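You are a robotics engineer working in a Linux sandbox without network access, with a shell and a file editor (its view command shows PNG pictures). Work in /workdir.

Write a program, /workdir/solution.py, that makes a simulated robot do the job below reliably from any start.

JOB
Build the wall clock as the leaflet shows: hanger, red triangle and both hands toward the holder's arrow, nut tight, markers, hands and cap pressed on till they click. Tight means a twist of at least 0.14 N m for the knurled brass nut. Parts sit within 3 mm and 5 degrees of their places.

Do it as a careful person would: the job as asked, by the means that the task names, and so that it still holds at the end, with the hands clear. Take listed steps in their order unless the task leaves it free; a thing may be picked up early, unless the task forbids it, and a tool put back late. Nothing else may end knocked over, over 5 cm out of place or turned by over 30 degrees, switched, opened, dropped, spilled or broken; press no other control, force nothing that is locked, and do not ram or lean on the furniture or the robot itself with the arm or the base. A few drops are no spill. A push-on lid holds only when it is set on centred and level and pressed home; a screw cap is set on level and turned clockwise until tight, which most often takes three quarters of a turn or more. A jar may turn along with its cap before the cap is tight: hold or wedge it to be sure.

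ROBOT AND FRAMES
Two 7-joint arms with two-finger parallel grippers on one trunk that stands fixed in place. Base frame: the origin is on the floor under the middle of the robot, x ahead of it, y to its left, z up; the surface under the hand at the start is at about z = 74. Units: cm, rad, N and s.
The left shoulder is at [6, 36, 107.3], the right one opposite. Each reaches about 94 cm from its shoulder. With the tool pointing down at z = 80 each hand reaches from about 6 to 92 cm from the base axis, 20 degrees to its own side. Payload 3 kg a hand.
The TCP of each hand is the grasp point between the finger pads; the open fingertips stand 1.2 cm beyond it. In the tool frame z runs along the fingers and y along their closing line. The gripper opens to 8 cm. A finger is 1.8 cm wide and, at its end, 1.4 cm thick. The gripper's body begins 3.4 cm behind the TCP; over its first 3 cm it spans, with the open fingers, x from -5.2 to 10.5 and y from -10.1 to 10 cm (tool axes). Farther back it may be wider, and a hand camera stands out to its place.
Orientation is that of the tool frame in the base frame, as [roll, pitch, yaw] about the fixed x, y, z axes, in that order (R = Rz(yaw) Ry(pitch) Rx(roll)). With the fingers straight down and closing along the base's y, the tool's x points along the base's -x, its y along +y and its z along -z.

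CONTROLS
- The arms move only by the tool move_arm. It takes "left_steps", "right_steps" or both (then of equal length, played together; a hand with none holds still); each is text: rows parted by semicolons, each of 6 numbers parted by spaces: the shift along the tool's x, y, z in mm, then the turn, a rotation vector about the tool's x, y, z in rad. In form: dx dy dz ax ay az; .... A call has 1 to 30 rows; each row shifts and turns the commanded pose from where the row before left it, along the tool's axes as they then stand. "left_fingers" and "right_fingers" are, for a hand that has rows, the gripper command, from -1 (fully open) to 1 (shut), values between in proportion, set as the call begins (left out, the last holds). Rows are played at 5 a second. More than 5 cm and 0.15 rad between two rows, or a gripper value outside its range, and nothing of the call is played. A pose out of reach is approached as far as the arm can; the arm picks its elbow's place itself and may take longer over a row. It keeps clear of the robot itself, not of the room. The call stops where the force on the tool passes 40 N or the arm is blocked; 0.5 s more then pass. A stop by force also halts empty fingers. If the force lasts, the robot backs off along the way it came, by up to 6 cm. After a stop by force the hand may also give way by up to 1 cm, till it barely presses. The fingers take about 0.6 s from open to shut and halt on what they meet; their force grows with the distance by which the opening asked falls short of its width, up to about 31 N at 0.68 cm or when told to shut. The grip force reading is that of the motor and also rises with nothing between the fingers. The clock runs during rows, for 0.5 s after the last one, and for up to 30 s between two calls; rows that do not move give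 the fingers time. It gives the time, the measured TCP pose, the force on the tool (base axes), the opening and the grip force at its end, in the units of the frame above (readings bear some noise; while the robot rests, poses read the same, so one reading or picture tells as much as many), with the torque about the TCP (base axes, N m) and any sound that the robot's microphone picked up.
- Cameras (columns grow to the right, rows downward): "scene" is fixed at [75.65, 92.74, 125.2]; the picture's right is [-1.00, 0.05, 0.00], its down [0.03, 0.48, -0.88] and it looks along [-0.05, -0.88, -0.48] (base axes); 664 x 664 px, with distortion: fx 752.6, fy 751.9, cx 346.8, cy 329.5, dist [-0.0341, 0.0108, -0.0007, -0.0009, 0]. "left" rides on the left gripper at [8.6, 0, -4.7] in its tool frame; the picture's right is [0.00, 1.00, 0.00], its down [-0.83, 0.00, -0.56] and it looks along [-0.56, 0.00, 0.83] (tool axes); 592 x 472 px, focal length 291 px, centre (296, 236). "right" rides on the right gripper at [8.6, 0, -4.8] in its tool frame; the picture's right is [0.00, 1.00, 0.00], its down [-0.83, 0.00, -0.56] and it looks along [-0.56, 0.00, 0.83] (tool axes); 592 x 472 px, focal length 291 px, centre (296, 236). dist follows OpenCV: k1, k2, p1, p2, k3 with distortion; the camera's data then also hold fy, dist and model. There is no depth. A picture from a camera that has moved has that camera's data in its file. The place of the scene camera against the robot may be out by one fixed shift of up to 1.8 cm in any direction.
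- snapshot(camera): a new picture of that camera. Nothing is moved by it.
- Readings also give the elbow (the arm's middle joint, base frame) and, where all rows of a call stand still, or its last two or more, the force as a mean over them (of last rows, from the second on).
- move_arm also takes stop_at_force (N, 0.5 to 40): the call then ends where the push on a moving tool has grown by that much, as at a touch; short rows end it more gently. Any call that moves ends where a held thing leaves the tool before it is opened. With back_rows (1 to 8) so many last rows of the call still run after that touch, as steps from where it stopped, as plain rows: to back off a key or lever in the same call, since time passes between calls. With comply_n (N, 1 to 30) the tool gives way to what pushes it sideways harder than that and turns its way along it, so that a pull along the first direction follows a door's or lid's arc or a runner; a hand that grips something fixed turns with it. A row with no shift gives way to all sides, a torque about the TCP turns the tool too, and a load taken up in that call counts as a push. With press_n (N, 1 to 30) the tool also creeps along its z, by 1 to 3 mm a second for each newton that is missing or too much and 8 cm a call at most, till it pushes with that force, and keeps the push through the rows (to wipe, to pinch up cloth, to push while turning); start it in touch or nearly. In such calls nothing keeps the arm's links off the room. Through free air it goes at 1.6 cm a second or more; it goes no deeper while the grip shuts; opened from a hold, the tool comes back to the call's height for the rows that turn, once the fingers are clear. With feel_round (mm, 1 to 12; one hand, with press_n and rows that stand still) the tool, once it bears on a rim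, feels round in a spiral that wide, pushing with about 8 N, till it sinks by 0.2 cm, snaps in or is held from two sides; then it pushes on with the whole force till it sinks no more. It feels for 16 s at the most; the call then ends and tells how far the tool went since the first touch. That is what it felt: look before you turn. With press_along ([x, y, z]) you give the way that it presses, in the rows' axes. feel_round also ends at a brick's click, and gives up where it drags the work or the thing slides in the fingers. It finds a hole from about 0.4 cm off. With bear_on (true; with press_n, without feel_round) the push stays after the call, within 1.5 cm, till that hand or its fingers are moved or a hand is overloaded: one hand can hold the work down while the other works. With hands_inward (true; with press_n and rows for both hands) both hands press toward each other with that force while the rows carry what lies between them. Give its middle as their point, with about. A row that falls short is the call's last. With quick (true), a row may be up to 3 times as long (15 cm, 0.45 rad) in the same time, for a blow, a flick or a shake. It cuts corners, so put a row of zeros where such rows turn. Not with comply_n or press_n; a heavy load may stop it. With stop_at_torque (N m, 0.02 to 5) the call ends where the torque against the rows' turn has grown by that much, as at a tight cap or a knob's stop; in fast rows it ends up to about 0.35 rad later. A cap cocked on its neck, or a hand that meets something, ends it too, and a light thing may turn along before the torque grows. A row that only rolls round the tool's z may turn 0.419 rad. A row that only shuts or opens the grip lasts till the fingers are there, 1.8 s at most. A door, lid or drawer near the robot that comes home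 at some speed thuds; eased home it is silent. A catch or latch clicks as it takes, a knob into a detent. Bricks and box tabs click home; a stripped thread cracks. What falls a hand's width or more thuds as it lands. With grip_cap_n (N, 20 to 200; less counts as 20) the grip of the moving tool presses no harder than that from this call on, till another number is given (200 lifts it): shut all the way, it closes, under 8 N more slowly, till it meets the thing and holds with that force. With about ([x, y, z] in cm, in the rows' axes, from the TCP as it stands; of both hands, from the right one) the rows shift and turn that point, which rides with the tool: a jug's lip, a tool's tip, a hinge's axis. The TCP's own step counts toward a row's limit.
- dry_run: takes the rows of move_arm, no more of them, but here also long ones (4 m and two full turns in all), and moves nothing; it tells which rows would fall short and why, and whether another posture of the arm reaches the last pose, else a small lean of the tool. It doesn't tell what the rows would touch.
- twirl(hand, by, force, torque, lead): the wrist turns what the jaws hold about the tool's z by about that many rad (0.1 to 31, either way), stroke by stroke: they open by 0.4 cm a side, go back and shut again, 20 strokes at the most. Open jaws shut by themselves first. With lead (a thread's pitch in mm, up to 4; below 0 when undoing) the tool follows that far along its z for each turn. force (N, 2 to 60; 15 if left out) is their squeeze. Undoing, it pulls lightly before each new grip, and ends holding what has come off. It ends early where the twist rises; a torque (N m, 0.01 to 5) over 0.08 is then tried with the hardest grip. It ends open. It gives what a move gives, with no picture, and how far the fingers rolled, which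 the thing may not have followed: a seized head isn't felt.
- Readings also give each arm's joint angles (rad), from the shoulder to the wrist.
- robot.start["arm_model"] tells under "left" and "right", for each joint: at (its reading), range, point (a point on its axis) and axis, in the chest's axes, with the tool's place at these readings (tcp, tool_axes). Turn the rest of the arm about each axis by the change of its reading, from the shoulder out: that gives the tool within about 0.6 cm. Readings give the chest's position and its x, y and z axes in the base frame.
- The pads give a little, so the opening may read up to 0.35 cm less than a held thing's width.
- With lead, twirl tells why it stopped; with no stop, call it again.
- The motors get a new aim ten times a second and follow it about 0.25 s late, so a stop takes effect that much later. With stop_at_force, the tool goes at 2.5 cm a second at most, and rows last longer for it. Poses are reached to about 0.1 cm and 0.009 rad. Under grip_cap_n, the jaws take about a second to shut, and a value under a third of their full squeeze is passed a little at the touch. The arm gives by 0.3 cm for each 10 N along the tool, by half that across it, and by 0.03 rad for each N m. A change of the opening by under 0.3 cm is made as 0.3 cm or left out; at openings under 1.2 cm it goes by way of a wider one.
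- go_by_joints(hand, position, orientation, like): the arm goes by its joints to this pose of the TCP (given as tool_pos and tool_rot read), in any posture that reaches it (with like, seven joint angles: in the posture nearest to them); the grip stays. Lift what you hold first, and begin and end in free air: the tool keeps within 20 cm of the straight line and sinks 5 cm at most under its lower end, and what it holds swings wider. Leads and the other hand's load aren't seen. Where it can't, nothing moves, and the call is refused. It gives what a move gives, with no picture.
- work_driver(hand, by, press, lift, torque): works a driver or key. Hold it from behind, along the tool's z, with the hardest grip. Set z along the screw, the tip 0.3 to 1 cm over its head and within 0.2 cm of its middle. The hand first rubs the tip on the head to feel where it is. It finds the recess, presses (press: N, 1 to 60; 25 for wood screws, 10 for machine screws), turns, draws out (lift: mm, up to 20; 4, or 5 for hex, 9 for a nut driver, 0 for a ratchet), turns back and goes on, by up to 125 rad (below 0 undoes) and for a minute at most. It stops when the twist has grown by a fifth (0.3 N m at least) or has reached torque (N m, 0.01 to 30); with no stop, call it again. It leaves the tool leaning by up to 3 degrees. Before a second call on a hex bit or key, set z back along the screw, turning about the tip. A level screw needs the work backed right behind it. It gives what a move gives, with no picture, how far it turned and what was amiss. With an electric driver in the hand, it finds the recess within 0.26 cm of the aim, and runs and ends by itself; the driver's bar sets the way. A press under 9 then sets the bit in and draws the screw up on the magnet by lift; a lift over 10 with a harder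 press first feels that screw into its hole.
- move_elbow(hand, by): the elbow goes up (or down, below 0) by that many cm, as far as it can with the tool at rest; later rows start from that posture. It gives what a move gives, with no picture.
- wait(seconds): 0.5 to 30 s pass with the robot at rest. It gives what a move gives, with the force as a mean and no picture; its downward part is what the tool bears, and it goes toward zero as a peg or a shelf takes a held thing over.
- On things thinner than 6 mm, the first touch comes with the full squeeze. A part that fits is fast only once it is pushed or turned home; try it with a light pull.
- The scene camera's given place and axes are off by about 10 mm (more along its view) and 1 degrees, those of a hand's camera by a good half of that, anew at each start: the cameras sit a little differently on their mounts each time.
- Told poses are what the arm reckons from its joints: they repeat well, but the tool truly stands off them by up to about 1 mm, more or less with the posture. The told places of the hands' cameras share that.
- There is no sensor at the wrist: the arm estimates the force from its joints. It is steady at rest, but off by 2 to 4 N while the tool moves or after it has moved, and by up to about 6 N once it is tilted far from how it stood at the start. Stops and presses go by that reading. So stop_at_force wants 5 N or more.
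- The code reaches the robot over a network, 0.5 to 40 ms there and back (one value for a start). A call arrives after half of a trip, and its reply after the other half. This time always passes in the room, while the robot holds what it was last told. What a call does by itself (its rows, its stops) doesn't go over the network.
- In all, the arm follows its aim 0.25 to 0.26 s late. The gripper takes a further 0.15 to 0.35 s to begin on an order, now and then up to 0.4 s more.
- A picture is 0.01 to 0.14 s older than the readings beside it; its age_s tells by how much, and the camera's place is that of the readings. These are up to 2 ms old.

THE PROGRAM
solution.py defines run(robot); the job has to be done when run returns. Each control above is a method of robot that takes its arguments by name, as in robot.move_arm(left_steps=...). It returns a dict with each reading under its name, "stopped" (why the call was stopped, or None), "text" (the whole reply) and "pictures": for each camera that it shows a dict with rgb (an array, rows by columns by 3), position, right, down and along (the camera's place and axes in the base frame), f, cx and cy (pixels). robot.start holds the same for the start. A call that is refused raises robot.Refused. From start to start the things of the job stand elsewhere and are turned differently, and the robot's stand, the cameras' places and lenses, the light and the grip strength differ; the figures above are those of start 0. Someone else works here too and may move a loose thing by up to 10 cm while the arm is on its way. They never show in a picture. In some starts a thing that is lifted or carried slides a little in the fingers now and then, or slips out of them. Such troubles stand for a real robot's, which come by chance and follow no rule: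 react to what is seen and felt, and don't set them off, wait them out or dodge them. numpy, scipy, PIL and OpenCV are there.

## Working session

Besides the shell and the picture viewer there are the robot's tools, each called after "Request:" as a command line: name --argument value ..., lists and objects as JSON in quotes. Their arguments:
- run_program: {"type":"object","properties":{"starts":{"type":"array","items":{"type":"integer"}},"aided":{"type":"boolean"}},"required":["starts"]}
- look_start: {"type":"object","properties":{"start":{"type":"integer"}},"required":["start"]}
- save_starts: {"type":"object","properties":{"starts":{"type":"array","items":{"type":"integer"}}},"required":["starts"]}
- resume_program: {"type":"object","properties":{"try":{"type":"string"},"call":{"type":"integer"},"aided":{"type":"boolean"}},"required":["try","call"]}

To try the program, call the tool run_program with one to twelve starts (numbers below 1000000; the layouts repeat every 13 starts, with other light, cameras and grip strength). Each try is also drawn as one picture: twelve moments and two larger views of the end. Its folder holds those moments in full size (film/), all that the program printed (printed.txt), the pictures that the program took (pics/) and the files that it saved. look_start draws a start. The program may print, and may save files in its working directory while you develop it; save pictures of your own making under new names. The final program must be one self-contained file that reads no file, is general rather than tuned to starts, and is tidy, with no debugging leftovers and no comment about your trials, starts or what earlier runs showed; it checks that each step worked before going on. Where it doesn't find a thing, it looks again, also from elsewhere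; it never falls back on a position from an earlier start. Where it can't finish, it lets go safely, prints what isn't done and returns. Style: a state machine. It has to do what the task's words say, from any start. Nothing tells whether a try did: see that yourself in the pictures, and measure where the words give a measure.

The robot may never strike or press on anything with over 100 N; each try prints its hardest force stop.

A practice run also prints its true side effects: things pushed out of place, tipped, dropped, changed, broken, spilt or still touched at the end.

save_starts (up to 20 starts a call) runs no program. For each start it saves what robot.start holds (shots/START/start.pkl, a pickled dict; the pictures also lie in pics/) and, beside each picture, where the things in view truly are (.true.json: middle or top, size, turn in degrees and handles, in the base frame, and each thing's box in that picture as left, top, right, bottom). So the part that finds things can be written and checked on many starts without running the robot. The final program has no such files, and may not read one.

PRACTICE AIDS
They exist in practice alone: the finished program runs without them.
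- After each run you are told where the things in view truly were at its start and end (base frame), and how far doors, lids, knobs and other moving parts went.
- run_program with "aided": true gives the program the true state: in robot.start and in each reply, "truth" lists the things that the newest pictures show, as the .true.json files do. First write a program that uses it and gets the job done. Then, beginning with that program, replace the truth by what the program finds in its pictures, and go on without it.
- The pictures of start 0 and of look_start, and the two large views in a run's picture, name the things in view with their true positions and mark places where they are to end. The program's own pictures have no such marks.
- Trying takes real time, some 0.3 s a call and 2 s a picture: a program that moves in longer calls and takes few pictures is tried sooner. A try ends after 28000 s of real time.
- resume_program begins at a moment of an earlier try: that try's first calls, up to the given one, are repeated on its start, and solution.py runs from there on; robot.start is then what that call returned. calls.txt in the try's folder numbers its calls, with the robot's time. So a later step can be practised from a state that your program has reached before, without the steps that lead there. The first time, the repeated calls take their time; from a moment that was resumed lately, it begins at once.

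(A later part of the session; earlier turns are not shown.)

```bash
cd /workdir && cat src/p7*.py
```

```text
# ------------------------------------------------------------------------ what is on the table

def prism(pose, size, top, bottom=0.0, rounding=0.0):
    """An upright solid: x, y, yaw, half length, half width, corner radius, bottom and top."""
    return [pose[0], pose[1], pose[5], size[0] / 2, size[1] / 2, rounding, pose[2] + bottom, pose[2] + top]


def pillar(place, radius, top, bottom=0.0):
    return prism(level(place), (2 * radius, 2 * radius), top, bottom, radius)


def part_solids(part, pose):
    solids = [pillar(pose, part.radius, SHAFT_TIP if part.body else part.height)]
    if part.blade:
        solids.append(prism(level(on(pose, (part.blade / 2, 0, 0)), pose[5]), (part.blade, 1.0), 0.25))
    if part.body:
        solids.append(prism(pose, (2 * part.body, 2 * part.body), MOVEMENT_TOP))
    return solids


class Room:
    """Solids that stand on the table."""

    def __init__(self, solids):
        self.solids = np.array([prism(np.zeros(6), (999, 999), 0, -9), *solids])
        self.bottoms, self.tops = self.solids[:, 6], self.solids[:, 7]

    def aside(self, points):
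        """How far each point lies from each solid, as seen from above."""
        x, y, yaw, length, width, rounding = self.solids.T[:6]
        dx, dy = points[:, :1] - x, points[:, 1:2] - y
        along = np.abs(dx * np.cos(yaw) + dy * np.sin(yaw)) - length + rounding
        across = np.abs(dy * np.cos(yaw) - dx * np.sin(yaw)) - width + rounding
        return beyond(along, across) - rounding

    def clearance(self, balls):
        z = balls[:, 2:3]
        return (beyond(self.aside(balls), np.maximum(self.bottoms - z, z - self.tops)) - balls[:, 3:]).min()

    def headroom(self, balls, margin):
        """How far some balls must rise to pass over everything near them."""
        near = self.aside(balls) < balls[:, 3:] + margin
        return (np.where(near, self.tops, 0).max(1) + margin + balls[:, 3] - balls[:, 2]).max()

    def floors(self, place, reach):
        """The heights of the broad surfaces within reach of a place."""
        aside = self.aside(np.array([place]))[0]
        buried = max(self.tops[(aside < -reach) & (self.bottoms < 1)])
        broad = (aside < reach) & (self.solids[:, 3:5].min(1) > 2) & (self.tops >= buried)
        return np.unique(self.tops[broad].round(1))

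    def bodies(self, floor):
        """The corners of the solids that rise above a floor."""
        ring = circle(1.0)[:, :2]
        for x, y, yaw, length, width, rounding, bottom, top in self.solids[self.tops > floor + 0.3]:
            outline = np.sign(ring.round(6)) * [length - rounding, width - rounding] + (rounding + 0.1) * ring
            yield np.vstack([on(level((x, y, z), yaw), np.c_[outline, 0 * ring[:, 0]]) for z in (max(bottom, floor), top)])


def beyond(a, b):
    """The signed distance from a corner, given those from its two sides."""
    return np.hypot(np.maximum(a, 0), np.maximum(b, 0)) + np.minimum(np.maximum(a, b), 0)


class Bench:
    """The poses of the things as they were last seen."""

    def __init__(self):
        self.holder = self.stand = self.dial = None
        self.movement = None              # once it is in its pocket
        self.dial_on = False
        self.trays = {}
        self.stock = {}                   # by kind, the parts that wait to be picked
        self.fitted = []                  # (part, hole) of what is on the dial

    @property
    def filled(self):
        return [hole for _, hole in self.fitted if hole is not None]

    def seat(self, part, hole=None):
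        """Where a part is to end."""
        if self.dial_on:
            place = on(self.dial, np.zeros(3) if hole is None else HOLES[hole]) + (part.seat - DIAL_SEAT) * UP
            return level(place, self.holder[5] + wrap(self.dial[5] - self.holder[5]) / 2)
        foot = on(self.holder, POCKET) if self.movement is None else self.movement[:3]
        return level(foot + (part.seat - POCKET_FLOOR) * UP, self.holder[5])

    def dial_turn(self):
        """The turn that the dial still needs.  The nut will take up the pocket's play clockwise."""
        return wrap(self.holder[5] - 0.6 * POCKET_PLAY - self.dial[5])

    def room(self, without=None):
        pocket = level(on(self.holder, POCKET), self.holder[5])
        solids = [prism(self.holder, HOLDER_SIZE, 0, -HOLDER_TOP), prism(moved(pocket, up=-POCKET_FLOOR), CLAMPS, 0.25),
                  *(pillar(place - POCKET_FLOOR * UP, 0.5, 0.5) for place in on(self.holder, SCREWS)),
                  prism(pocket, (POCKET_WIDTH,) * 2, POCKET_WALL - POCKET_FLOOR),
                  *(pillar(place, 0.65, POST_TOP - POCKET_FLOOR) for place in on(self.holder, POSTS))]
        if self.dial is not None:
            solids += [pillar(self.dial, DIAL_RADIUS, 0, -DIAL_THICK), pillar(self.stand, STAND_RADIUS, -DIAL_THICK, -DIAL_STAND)]
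        for tray, pose in self.trays.items():
            solids += [prism(pose, tray.size, 0, -tray.top)]
            solids += [prism(level(on(pose, bar), pose[5]), BAR, 0, -bar[2]) for bar in tray.bars]
        parts = [(part, pose) for part, poses in self.stock.items() for pose in poses if pose is not without]
        parts += [(part, self.seat(part, hole)) for part, hole in self.fitted]
        parts += [] if self.movement is None else [(MOVEMENT, self.movement)]
        return Room(solids + [solid for part, pose in parts for solid in part_solids(part, pose)])

    def sight(self, view):
        """Measures the topmost of holder, movement and dial, and returns whether it is seen in place."""
        if self.dial_on:
            name, shape, z, spread = "dial", dial_shape(self.filled), DIAL_SEAT, (0.3, 0.3, 0.1, 0.003, 0.003, 0.05)
        elif self.movement is not None:
            name, shape, z, spread = "movement", IN_POCKET, POCKET_FLOOR, (0.3, 0.3, 0.01, 0, 0, 0.05)
        else:
            name, shape, z, spread = "holder", HOLDER, HOLDER_TOP, (0.1, 0.1, 0.05, 0, 0, 0)
        before = getattr(self, name)
        pose, support = fit([view], shape, level((*before[:2], z), before[5]), spread, ROUGH)
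        if support > 0.45:
            setattr(self, name, pose)
        return support > 0.45

    def take_stock(self, view, tray):
        """Notes where a tray and its parts are, and returns whether it is seen."""
        found = find_stock(view, tray, view.middle(tray.top), 30)
        if found is not None:
            self.trays[tray] = found[0]
            self.stock.update(found[1])
        return found is not None

    def strays(self, views, part, place, radius, fine=False):
        """How a part may lie loose near a place: (pose, score) for each ground and tilt, the likeliest first."""
        room, found = self.room(), {}
        rings = [on(self.dial, HOLES[k] + circle(1.25 if k in GOLD_HOLES else 0.7)) for k in range(12)]
        extent = 2.0 if part in (HOUR, MINUTE) and not fine else None
        for floor in room.floors(place, radius):
            blind = [view.without([*room.bodies(floor), *rings]) for view in views]
            for pose, score in rank(blind, part, resting_poses(part, np.r_[place[:2], floor], fine), radius, extent):
                kind = (round(pose[2], 1), round(tilt_of(pose), 1))
                if kind not in found and score > 0.1 and floor in room.floors(pose, part.extent):
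                    found[kind] = (pose, score)
        return sorted(found.values(), key=lambda stray: -stray[1])

    def suspects(self, view, part, spot):
        """The places round a spot where a part seems to lie, the likeliest first."""
        tiles = [spot + (x, y, 0) for x, y in product((-9, -3, 3, 9), repeat=2)]
        found = [stray for tile in tiles for stray in self.strays([view], part, tile, 3.3)[:1]]
        places = [pose for pose, score in sorted(found, key=lambda stray: -stray[1]) if score > 0.2]
        return [place for k, place in enumerate(places) if all(gap(place, other) > 1.5 for other in places[:k])]


# ----------------------------------------------------------------------------------- planning

SPINS = np.arange(-12, 12) * np.pi / 12
PART_LEAN = 0.35                          # shows the held part and its seat well
SEAT_LEANS = (-0.25, 1.25)
TABLE_LEANS = np.linspace(-0.55, 0.84, 9)
SPARE_PLACES = [np.array([x, y, 0.0]) for x in range(60, 83, 3) for y in range(-42, 49, 3)]
SEATED_LINES = np.radians([62, 69])       # of the cradle at the holder: in reach, clear of its posts


@dataclass
class Grasp:
    hold: Hold
    pose: np.ndarray                      # the part's
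    hand: np.ndarray
    way: np.ndarray                       # from there to where the hand comes from and leaves
    opening: float
    grazing: bool                         # the fingertips go down to the ground


def pinches(part, pose):
    """Ways to take a part between the pads: cost, the hand's pose, and the width there."""
    if tilt_of(pose) > 0.25 and not part.blade:
        pose = np.r_[pose[:5], bearing(pose[3:5]) - np.pi / 2]
    axes, upright = thing_axes(pose), tilt_of(pose) < 0.25 or part.body
    waist = part.height / 2 + (part.height / 2 - 0.45 * min(part.bite, part.height)) * np.sign(axes[2, 2] + 0.5)
    for spin in SPINS if abs(axes[2, 2]) > 0.9 else np.arange(-36, 36) * np.pi / 36:
        for lean in PART_LEAN + np.arange(-45, 45) * 0.07:
            own = axes @ hand_axes(spin, lean)
            over_blade = part.blade and abs(np.sin(spin)) > 0.2
            if own[2, 2] > -0.35 or abs(own[2, 1]) > 0.45 or over_blade and abs(lean) > 1.0:
                continue
            if upright and abs(lean) < 0.65 or over_blade or part.body:
                place = on(pose, (part.height - part.bite + tip_depth(lean)) * UP)
            else:
                place = on(pose, waist * UP) - 0.55 * own[:, 2]
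            if (on(pose, (part.blade, 0, 0)) - place) @ own[:, 2] < -2.9:      # it would meet the gripper's body
                continue
            cost = abs(lean - PART_LEAN * (not part.body)) + 2 * abs(own[2, 1])
            cost += 0.1 * abs(abs(spin) - np.pi / 4) * (part.blade and part.clicks)
            yield cost, np.r_[place, attitude(own)], 2 * part.radius
    if abs(axes[2, 2]) < 0.3:             # on its side it can also be taken end to end
        middle = on(pose, (part.height - part.pin) / 2 * UP)
        for azimuth in bearing(axes[:, 2]) + np.array([-1, 1]) * np.pi / 2:
            for lean in TABLE_LEANS:
                yield 4 + abs(lean), hand_pose(middle, azimuth, lean, (0, 0, 0.55)), part.height + part.pin


def grasps(room, arms, part, pose, enough=np.inf):
    """The pinches that an arm reaches and that touch nothing else, the best first."""
    found = []
    for cost, hand, width in pinches(part, pose):
        own = hand_axes(*hand[3:])
        for extra, slack, way in ((0, 1.3, 2 * UP), (0.2, 0.6, 2 * UP), (0.5, 0.6, -4 * own[:, 2])):
            balls = hand_balls(hand, width + slack)
            lift = max(0, 1e-3 - room.clearance(balls[:8]))
            grazing = bool(room.clearance(balls[:8] - [0, 0, 0.15, 0]) < 0)
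            passing = np.vstack([balls + np.r_[shift + lift * UP, 0] for shift in (0, way / 2, way, way + 3 * UP)])
            if lift < 0.55 and room.clearance(passing) >= 0:
                if grazing and part is WASHER:    # it takes the pads' very ends, or their corners, right at its middle
                    cost = 6 * min(abs(hand[4]), 0.1 + abs(abs(hand[4]) - 0.6))
                for arm in arms:
                    wound = arm.wound(moved(hand, up=lift))
                    if arm.reaches(wound) and arm.reaches(moved(wound, way, up=3)):
                        grasp = Grasp(Hold(arm, part, width, wound, pose), pose, wound, way, width + slack, grazing)
                        twist = arm.sign * (wound[3] - arm.outward(wound)) - np.pi / 2 * bool(part.body)
                        found.append((cost + extra + lift + 0.03 * abs(twist) + 0.1 * arms.index(arm), grasp))
                break
        if len(found) >= enough:
            break
    return [grasp for _, grasp in sorted(found, key=lambda choice: choice[0])]


def placements(room, hold, seats):
    """The holes, and poses of the hand, that would set a held part on."""
    arm, part = hold.arm, hold.part
    if SEAT_LEANS[0] < hold.lean < SEAT_LEANS[1] and abs(hold.axes[1, 2]) < 0.3:
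        for turn, (hole, seat) in product(sorted(SPINS, key=abs)[:1 if part.blade else None], seats.items()):
            hand = hold.hand_for(moved(seat, up=part.sink[1]), arm.outward(seat) + turn)
            if arm.reaches(hand) and room.clearance(hand_balls(hand, hold.width + 0.9)) >= 0:
                yield hole, hand


def choose_grasp(room, arms, part, pose, seats, tried):
    """A grasp that leads to a seat or, failing that, one with which the part can be laid down better, if any."""
    def failures(grasp):
        return sum(gap(hand, grasp.hand) < 1 and abs(wrap(hand[3] - grasp.hand[3])) < 0.6 for hand in tried)

    choices = sorted(grasps(room, arms, part, pose), key=lambda grasp: failures(grasp) // 2)
    direct = ((grasp, hand) for grasp in choices for _, hand in islice(placements(room, grasp.hold, seats), 1))
    for grasp, hand in islice(direct, 12):
        if grasp.hold.arm.could_go(moved(grasp.hand, up=8), grasp.hand, moved(hand, up=4), hand):
            return grasp
    for grasp in choices[:24]:
        if grasp.hold.arm.could_go(moved(grasp.hand, up=8), grasp.hand):
            return grasp
    return None


def choose_drag(room, arms, part, pose):
    """For a part that can't be pinched: an arm, its pose with the shut fingers on the part, and a shift into the open."""
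    hull = on(pose, part.hull)
    body = hull[part.hull[:, 0] < part.radius + 0.1]
    top, floor = body[body[:, 2] > body[:, 2].max() - 0.1].mean(0), hull[:, 2].min()
    walls, options = room.tops > floor + 0.15, []
    for length, way in product((2.0, 4.0, 7.0), SPINS[::2]):
        shift = length * heading(way)
        spaces = [room.aside(hull + share * shift)[:, walls].min() for share in np.linspace(0, 1, 9)]
        ground = room.tops[(room.aside(np.array([top + shift]))[0] < -1) & ~walls].max()
        if min(spaces) > min(spaces[0], 0) - 0.05 and ground > floor - 0.15:
            pinchable = bool(grasps(room, arms, part, moved(pose, shift), 1))
            options.append((min(room.aside(body + shift)[:, walls].min(), 3) - 0.1 * length + 5 * pinchable, shift))
    for _, shift in sorted(options, key=lambda option: -option[0]):
        for lean, turn, arm in product((0, 0.3, 0.55, 0.8), sorted(SPINS[::2], key=abs), arms):
            hand = arm.wound(hand_pose(top + 0.4 * UP, arm.outward(top) + turn, lean, (-0.5 * bool(lean), 0, 0.8)))
            stations = [moved(hand, share * shift, up) for share in (0, 0.5, 1) for up in (0.05, 1.5, 4)]
            if all(arm.reaches(at) and room.clearance(hand_balls(at, 0)) >= 0 for at in stations) \
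                    and arm.could_go(stations[2], hand, stations[6]):
                return arm, hand, shift
    raise Trouble(f"the {part.name} can't be reached")


def resting_place(room, hold):
    """The hand's pose that lays a held part on free table, as upright as may be."""
    arm, now, options = hold.arm, hold.arm.pose, []
    free = [place for place in SPARE_PLACES if room.headroom(np.array([[*place, hold.part.extent + 4]]), 0) < hold.part.extent + 4.1]
    for lean, roll in product([*TABLE_LEANS, np.clip(hold.lean, *TABLE_LEANS[[0, -1]])], (0, -0.35, 0.35)):
        axes = hand_axes(0, lean, roll) @ hold.axes
        low = (hold.part.hull @ axes[2]).min()
        for place, turn in product(free, SPINS[::4]):
            cost = 3 * np.arccos(np.clip(axes[2, 2], -1, 1)) + abs(roll) + 0.1 * abs(turn)
            cost += 0.01 * gap(place, now) + 0.05 * max(0, gap(place, arm.shoulder) - 66)
            options.append((cost, place - low * UP, now[3] + turn, lean, roll))
    for _, place, azimuth, lean, roll in sorted(options, key=lambda option: option[0]):
        hand = arm.wound(hand_pose(place, azimuth, lean, hold.place, roll))
        balls = hand_balls(hand, hold.width + 1.3)
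        lift = max(0, 1e-3 - room.clearance(balls[:8]))
        if lift < 0.35 and room.clearance(balls + [0, 0, lift, 0]) >= 0 and arm.reaches(hand) \
                and arm.could_go(moved(hand, up=4), hand):
            return moved(hand, up=lift)
    raise Trouble(f"there is no place to lay the {hold.part.name} down")


def low_route(room, hold, goal):
    """A way that carries a held part low, so that it would not fall far."""
    way = hold.arm.route(hold.arm.pose, goal, 1.8)
    heights = []
    for hand in way:
        pose, extent = hold.pose_at(hand), hold.part.extent + 0.5
        low = on(pose, hold.part.hull)[:, 2].min()
        balls = np.vstack([hand_balls(hand, hold.width), [*pose[:2], low + extent, extent]])
        heights.append(hand[2] + max(room.headroom(balls, 1.0), 3.0 - low))
    way[:, 2] = maximum_filter1d(heights, 3)
    way[-1, 2] = max(way[-1, 2], goal[2])
    return [*way, goal]


def dial_grasp(arms, dial, turn):
    """How far to push the dial toward the right hand first, and the cradle that takes it there."""
    toward = -heading(arms[1].outward(dial))
    for push in np.r_[0, np.arange(0.6, 6.7, 0.2)]:
        for lean in (Cradle.LEAN, 0.62, 0.7, 0.76, 0.82, 0.87):
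            cradles = [Cradle(arms, dial[:3] + push * toward, line, lean) for line in np.arange(0.5, bearing(-toward) + 0.6, 0.02)]
            cradles = [cradle for cradle in cradles
                       if all(arm.stretch(cradle.pose(arm, up=up)) <= FULL_STRETCH for arm in arms for up in (0, 3))]
            if cradles:
                return push * toward, min(cradles, key=lambda cradle: abs(cradle.line + turn - SEATED_LINES.mean()))
    raise Trouble("the dial is out of reach")
```

```bash
cd /workdir && sed -n 1,330p src/p8*.py
```

```text
# -------------------------------------------------------------------------- the state machine

# Views of the holder for calibration: azimuth from the arm's own, distance, lean, roll, aside.
CALIBRATION_VIEWS = {
    "left": [(-0.3, 22, 0.35, 0.3, 0), (0, 24, 0.8, 0, -0.2), (0, 20, 0.4, 0, 0), (0, 28, 0.1, 0, 0),
             (0.8, 22, 0.3, 0, 0), (1.6, 22, 0.5, 0, 0), (1.6, 25, 0.1, -0.2, 0), (2.4, 24, 0, 0.2, 0),
             (3.14, 22, -0.2, 0, 0), (3.14, 28, 0, 0, 0)],
    "right": [(0.3, 22, 0.45, -0.3, 0), (0, 24, 0.8, 0, -0.2), (0, 20, 0.4, 0, 0), (0, 28, 0.4, 0, 0),
              (-0.8, 22, 0.4, 0.2, 0), (-1.6, 25, 0.1, 0.3, 0), (-2.4, 26, -0.2, 0.2, 0),
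              (-3.14, 25, -0.35, 0, 0), (-3.14, 28, -0.2, 0, 0)]}
OVERVIEWS = {"left": [(64, 34), (70, 46), (70, 22)], "right": [(66, -10), (68, -24), (62, 2)]}
RASTER = [np.array([x, y, 0.0]) for y in (4, -18, 26, -40, 48) for x in (62, 82)]
# Offsets toward the hand's camera and across; a slide along its line of sight is hard to see.
PECKS = [(0, 0), (0, 0), (0.13, 0), (-0.13, 0), (0.26, 0), (-0.26, 0), (0, 0.1), (0, -0.1), (0.39, 0), (-0.39, 0)]
POCKET_PECKS = [(0, 0), (0, 0), *circle(0.09, count=4)[:, :2], *circle(0.17, count=6)[:, :2]]
NUT_STROKE, FREE_THREAD = 4.3, 28.0
NUT_FLATS = 1.99                          # the opening reads less where the pads lie flat on the nut
PATIENCE = 15                             # troubles that one step may have


class State(Enum):
    """Each state is the method of Job with that name; it returns the state that follows."""
    CALIBRATE = "calibrate"
    SURVEY = "survey"
    FIND_PART = "find_part"
    PICK_PART = "pick_part"
    CARRY_PART = "carry_part"
    FIT_PART = "fit_part"
    CHECK_PART = "check_part"
    CHECK_MOVEMENT = "check_movement"
    LAY_DOWN = "lay_down"
    DRAG_PART = "drag_part"
    PRESS_MARKERS = "press_markers"
    LIFT_DIAL = "lift_dial"
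    SEAT_DIAL = "seat_dial"
    PUT_BACK_DIAL = "put_back_dial"
    CHECK_DIAL = "check_dial"
    TURN_DIAL = "turn_dial"
    RUN_DOWN_NUT = "run_down_nut"
    TIGHTEN_NUT = "tighten_nut"
    INSPECT = "inspect"
    RECOVER = "recover"
    NEXT_STEP = "next_step"
    DONE = "done"


@dataclass
class Step:
    """A step of the leaflet, the state that takes it up, and what is known while it lasts."""
    name: str
    state: State
    part: Part = None
    troubles: int = 0
    hints: tuple = ()                     # where its part was last seen, the latest first
    tried: tuple = ()                     # the hand's poses in the grasps so far
    askew: np.ndarray = None              # the part's pose where it sits badly on its seat
    holes: list = None                    # that the part may go to
    hole: int = None                      # that it is going to
    azimuth: float = 0.0                  # of the hand that sets it on
    clicked: bool = False


def leaflet():
    def put(part):
        return [Step(part.name, State.FIND_PART, part) for _ in part.holes]

    return [Step("finding the holder", State.CALIBRATE), Step("finding the parts", State.SURVEY),
            *put(MOVEMENT), *put(SPACER), Step("dial", State.LIFT_DIAL),
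            *put(WASHER), *put(NUT), Step("running the nut down", State.RUN_DOWN_NUT),
            Step("aligning the dial", State.CHECK_DIAL), Step("tightening the nut", State.TIGHTEN_NUT),
            *put(GOLD), Step("pressing the gold markers", State.PRESS_MARKERS),
            *put(WHITE), Step("pressing the white markers", State.PRESS_MARKERS),
            *put(HOUR), *put(MINUTE), *put(CAP), Step("last inspection", State.INSPECT)]


class Job:
    def __init__(self, robot):
        self.link = Link(robot)
        self.arms = self.left, self.right = Arm(self.link, "left"), Arm(self.link, "right")
        self.left.other, self.right.other = self.right, self.left
        self.bench = Bench()
        self.steps = leaflet()
        self.stale = True                 # the stock has to be looked at anew
        self.grasp = None                 # the latest that was planned
        self.hold = None                  # of the part in a hand
        self.cradle = self.first_cradle = None        # while the dial is carried, and as it was lifted
        self.unpressed = []               # (marker, hole) of those that have not clicked yet
        self.nut_turned = 0.0
        self.faults = []                  # what can't be mended

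    @property
    def step(self):
        return self.steps[0]

    def run(self, state=State.CALIBRATE):
        troubles = (Trouble, self.link.robot.Refused)
        while state is not State.DONE:
            try:
                state = getattr(self, state.value)()
            except troubles as trouble:
                print(f"{self.step.name}: {trouble}")
                self.step.troubles += 1
                state = State.RECOVER if self.step.troubles <= PATIENCE + 3 else State.DONE
        for arm in self.arms:
            with suppress(*troubles):
                arm.withdraw()
                arm.park()
        undone = self.faults + [step.name for step in self.steps]
        print("not done: " + ", ".join(undone) if undone else "the clock is built")

    def next_step(self):
        self.steps.pop(0)
        return self.step.state if self.steps else State.DONE

    def again(self):
        return self.step.state if self.step.troubles <= PATIENCE else State.DONE

    def recover(self):
        """Gets the hands safe after trouble, and decides where to go on."""
        step, hold = self.step, self.hold
        self.stale = True
        if self.cradle is not None:
            return State.SEAT_DIAL if step.troubles % 3 and step.troubles <= PATIENCE else State.PUT_BACK_DIAL
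        if hold is not None and hold.firm:
            hold.arm.rise(1.5)
            return State.CARRY_PART if step.troubles % 3 and step.troubles <= PATIENCE else State.LAY_DOWN
        if hold is not None:
            step.hints, self.hold = (hold.pose, *step.hints[:1]), None
            if step.holes and step.troubles <= PATIENCE and gap(hold.pose, self.bench.seat(step.part, step.hole)) < 1.5:
                hold.arm.rise(4)
                return State.CHECK_MOVEMENT if step.part is MOVEMENT else State.CHECK_PART
        for arm in self.arms:
            with suppress(Trouble):
                arm.withdraw()
        return self.again()

    # ------------------------------------------------------------------------------- looking

    def overviews(self, arm):
        """Views from high above the table, each from another place."""
        for x, y in OVERVIEWS[arm.side]:
            arm.alone().travel(arm.viewpoint((x, y, 0), 44, 0), opening=8)
            yield arm.look()

    def search(self, arm, finder, top):
        """Looks for a thing with a top of that height till finder(view, near, radius) sees it."""
        sightings = (finder(view, view.middle(top), 30) for view in self.overviews(arm))
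        return next((pose for pose in sightings if pose is not None), None)

    def views_of(self, arm, place, distance, slant=None):
        """A view of a place from above, and one at a slant, along an azimuth or against it."""
        room, outward = self.bench.room(), arm.outward(place)
        turn = 0.9 * arm.sign + (0 if slant is None else wrap(slant - outward - 0.9 * arm.sign, np.pi))
        for azimuth, lean in ((outward, 0.6), (outward + turn, 0.0)):
            pose = arm.viewpoint(place, distance, azimuth, lean)
            pose = pose if arm.reaches(pose) else arm.viewpoint(place, distance, azimuth + np.pi * arm.sign, lean)
            arm.alone().travel(moved(pose, up=max(0, room.headroom(hand_balls(pose, 8), 2))), opening=8)
            yield arm.look()

    def calibrate(self):
        """Finds the holder with each arm, and from it how the arm's camera sits."""
        for arm in self.arms:
            holder = self.search(arm, find_holder, HOLDER_TOP)
            if holder is None:
                raise Trouble("the holder is not in sight")
            mount, holder[2], views = np.r_[0, 0, holder[2] - HOLDER_TOP, 0, 0, 0], HOLDER_TOP, []
            for k, (azimuth, distance, *slant) in enumerate(CALIBRATION_VIEWS[arm.side]):
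                arm.travel(arm.viewpoint(holder, distance, arm.outward(holder) + azimuth, *slant),
                           opening=(8, 5.5, 3, 1.5)[k % 4], rest=4)
                views.append(arm.look())
            mount, holder, support = calibrate(views, holder, mount + arm.mount)
            if support < 0.7:
                raise Trouble(f"the {arm.side} camera could not be calibrated")
            if arm is self.left:
                self.bench.holder = level((*holder[:2], HOLDER_TOP), holder[5])
            arm.mount, arm.shift = mount, arm.shift + (self.bench.holder - holder)[:3]
        return State.NEXT_STEP

    def survey(self):
        for tray in (BOARD, BLOCK):
            if tray not in self.bench.trays:
                self.survey_trays(tray)
        return State.NEXT_STEP

    def survey_dial(self):
        dial, bench = self.search(self.left, find_dial, DIAL_STAND), self.bench
        if dial is None:
            raise Trouble("the dial is not in sight on its stand")
        bench.stand = dial if bench.dial is None else moved(bench.stand, (dial - bench.dial)[:3])
        bench.dial = dial

    def survey_movement(self):
        self.survey_dial()
        self.bench.stock[MOVEMENT] = []
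        pose = self.search(self.left, find_movement, 0)
        pose = None if pose is None else self.examine(self.left, MOVEMENT, pose)
        self.bench.stock[MOVEMENT] = [] if pose is None else [pose]

    def survey_trays(self, wanted):
        for view in self.overviews(self.right):
            if wanted in [tray for tray in (BOARD, BLOCK) if self.bench.take_stock(view, tray)]:
                return
        raise Trouble(f"the {wanted.name} is not in sight")

    def search_stray(self, part):
        """Looks for a part that is not in its place: first where it was last seen, then all over."""
        trays = [pose for tray, pose in self.bench.trays.items() if tray is part.tray]
        for k, spot in enumerate([*self.step.hints, *trays, *RASTER]):
            spot = np.r_[spot[:2], 0]
            arm = min(self.arms, key=lambda arm: gap(arm.shoulder, spot))
            for view in islice(self.views_of(arm, spot - 3 * heading(arm.outward(spot)), 26), 1 if k else 2):
                for suspect in self.bench.suspects(view, part, spot)[:3]:
                    pose = self.examine(arm, part, suspect)
                    if pose is not None:
                        return pose
        self.step.troubles += 3
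        raise Trouble(f"the {part.name} is nowhere in sight")

    def examine(self, arm, part, place):
        """The pose of a loose part near a place, if a close look shows one."""
        across = bearing(thing_axes(place)[:, 0]) + np.pi / 2 if part in (HOUR, MINUTE) else None
        views, best, merit = list(self.views_of(arm, place, 14 + 1.5 * part.extent, across)), None, 0.0
        for pose, score in self.bench.strays(views, part, place, 1.5, fine=True)[:4]:
            pose = face_hanger(views, pose) if part is MOVEMENT else pose
            if pose is not None and score > 0.25:
                pose, support = measure(views, part, pose)
                score = scan(views, part, [pose], 0)[1]
                if support > 0.6 and score > 0.3 and support + score > merit:
                    best, merit = pose, support + score + 0.08
        return best

    # ---------------------------------------------------------------- the parts that are pinched

    def seats(self):
        return {hole: self.bench.seat(self.step.part, hole) for hole in self.step.holes}

    def find_part(self):
        step, part, bench = self.step, self.step.part, self.bench
        pose, step.askew = step.askew, None
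        step.holes = [hole for hole in part.holes if hole not in bench.filled]
        if pose is None and (self.stale or part not in bench.stock):
            if part is MOVEMENT:
                self.survey_movement()
            else:
                self.survey_trays(part.tray)
            self.stale = False
        if pose is None and len(bench.stock[part]) >= len(step.holes):
            pose, step.holes = bench.stock[part][0], step.holes[:1]
        elif pose is None:
            pose = self.search_stray(part)
        step.hole, step.clicked = step.holes[0], False
        step.hints = (pose, *step.hints[:1])
        arms = self.arms if part is MOVEMENT else self.arms[::-1]
        self.grasp = choose_grasp(bench.room(without=pose), arms, part, pose, self.seats(), step.tried)
        if self.grasp is None:
            return State.DRAG_PART
        step.tried += (self.grasp.hand,)
        return State.PICK_PART

    def drag_part(self):
        """Draws a part into the open under a fingertip."""
        step, pose = self.step, self.step.hints[0]
        arm, hand, shift = choose_drag(self.bench.room(without=pose), self.arms, step.part, pose)
        arm.travel(moved(hand, up=1.5), opening=0, grip_cap_n=SOFT_GRIP)
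        arm.sink(1.8, 5)
        self.link.follow({arm: [moved(arm.pose, shift)]}, step=0.25, press_n=5, press_along=arm.down)
        arm.rise(4)
        arm.open(2)
        step.hints, step.troubles, self.stale = (moved(pose, shift), pose), step.troubles + 1, True
        return self.again()

    def pick_part(self):
        grasp, part, arm = self.grasp, self.step.part, self.grasp.hold.arm
        arm.alone().travel(moved(grasp.hand, grasp.way, up=3), opening=grasp.opening)
        views, spread = [arm.look()], (0.2, 0.2, 0.03, 0, 0, 0.1 * bool(part.blade))
        pose, support = fit(views, part.shape, grasp.pose, spread)
        if support < 0.7:
            pose, score = scan(views, part, [grasp.pose], 1.0)
            if score < 0.2 or gap(pose, grasp.pose) > 0.7:
                raise Trouble(f"the {part.name} is no longer where it was")
        arm.go(moved(grasp.hand, grasp.way + (pose - grasp.pose)[:3]), step=1.5, rest=2)
        views.append(arm.look())
        pose, support = fit(views, part.shape, pose, spread)
        if support < 0.5:
            raise Trouble(f"the {part.name} is no longer where it was")
        hand = moved(grasp.hand, (pose - grasp.pose)[:3])
        arm.approach(moved(hand, up=0.4 * grasp.grazing))
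        if grasp.grazing and arm.sink(0.8 if part is WASHER else 0.4, 5) and part is not WASHER:
            arm.nudge(-0.1)
        arm.grip(opening=grasp.hold.width - 0.38 if part is SPACER else 0)      # rubber has to stay round
        self.hold = Hold(arm, part, grasp.hold.width, arm.pose, pose)
        self.bench.stock[part] = [other for other in self.bench.stock[part] if other is not grasp.pose]
        self.hold.check()
        arm.go(moved(arm.pose, grasp.way), step=1)
        self.hold.check()
        return State.CARRY_PART

    def aim(self, height, aside=(0, 0)):
        """The hand's pose that holds the part at a height above its seat."""
        seat = self.bench.seat(self.step.part, self.step.hole)
        if self.step.part.body:                   # it may have caught by its corners
            seat[5] += (0, -0.015, 0.015)[self.step.troubles % 3]
        hand = self.hold.hand_for(moved(seat, up=height), self.step.azimuth)
        return moved(hand, rotation(0, 0, hand[3]) @ (*aside, 0))

    def take_aim(self, height, aside=(0, 0)):
        """Measures the held part and its seat in one picture, and lines them up."""
        hold, lean = self.hold, self.hold.lean
        view = hold.arm.look()
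        hold.look(view)
        self.bench.sight(view)
        if abs(hold.lean - lean) > 0.2:
            raise Trouble(f"the {hold.part.name} has turned in the fingers")
        hold.arm.go(self.aim(height, aside), step=0.8, rest=2)

    def above_seat(self):
        self.hold.check()
        return self.hold.pose[2] - self.bench.seat(self.step.part, self.step.hole)[2]

    def carry_part(self):
        step, hold, room = self.step, self.hold, self.bench.room()
        for hole, hand in islice(placements(room, hold, self.seats()), 6):
            if hold.arm.could_go(moved(hand, up=4), hand):
                step.hole, step.azimuth = hole, hand[3]
                hold.arm.go(*low_route(room, hold, self.aim(step.part.entry + 2)), step=2.5, rest=2)
                for height in (0.5, 0.25):
                    self.take_aim(step.part.entry + height)
                return State.FIT_PART
        return State.LAY_DOWN
```

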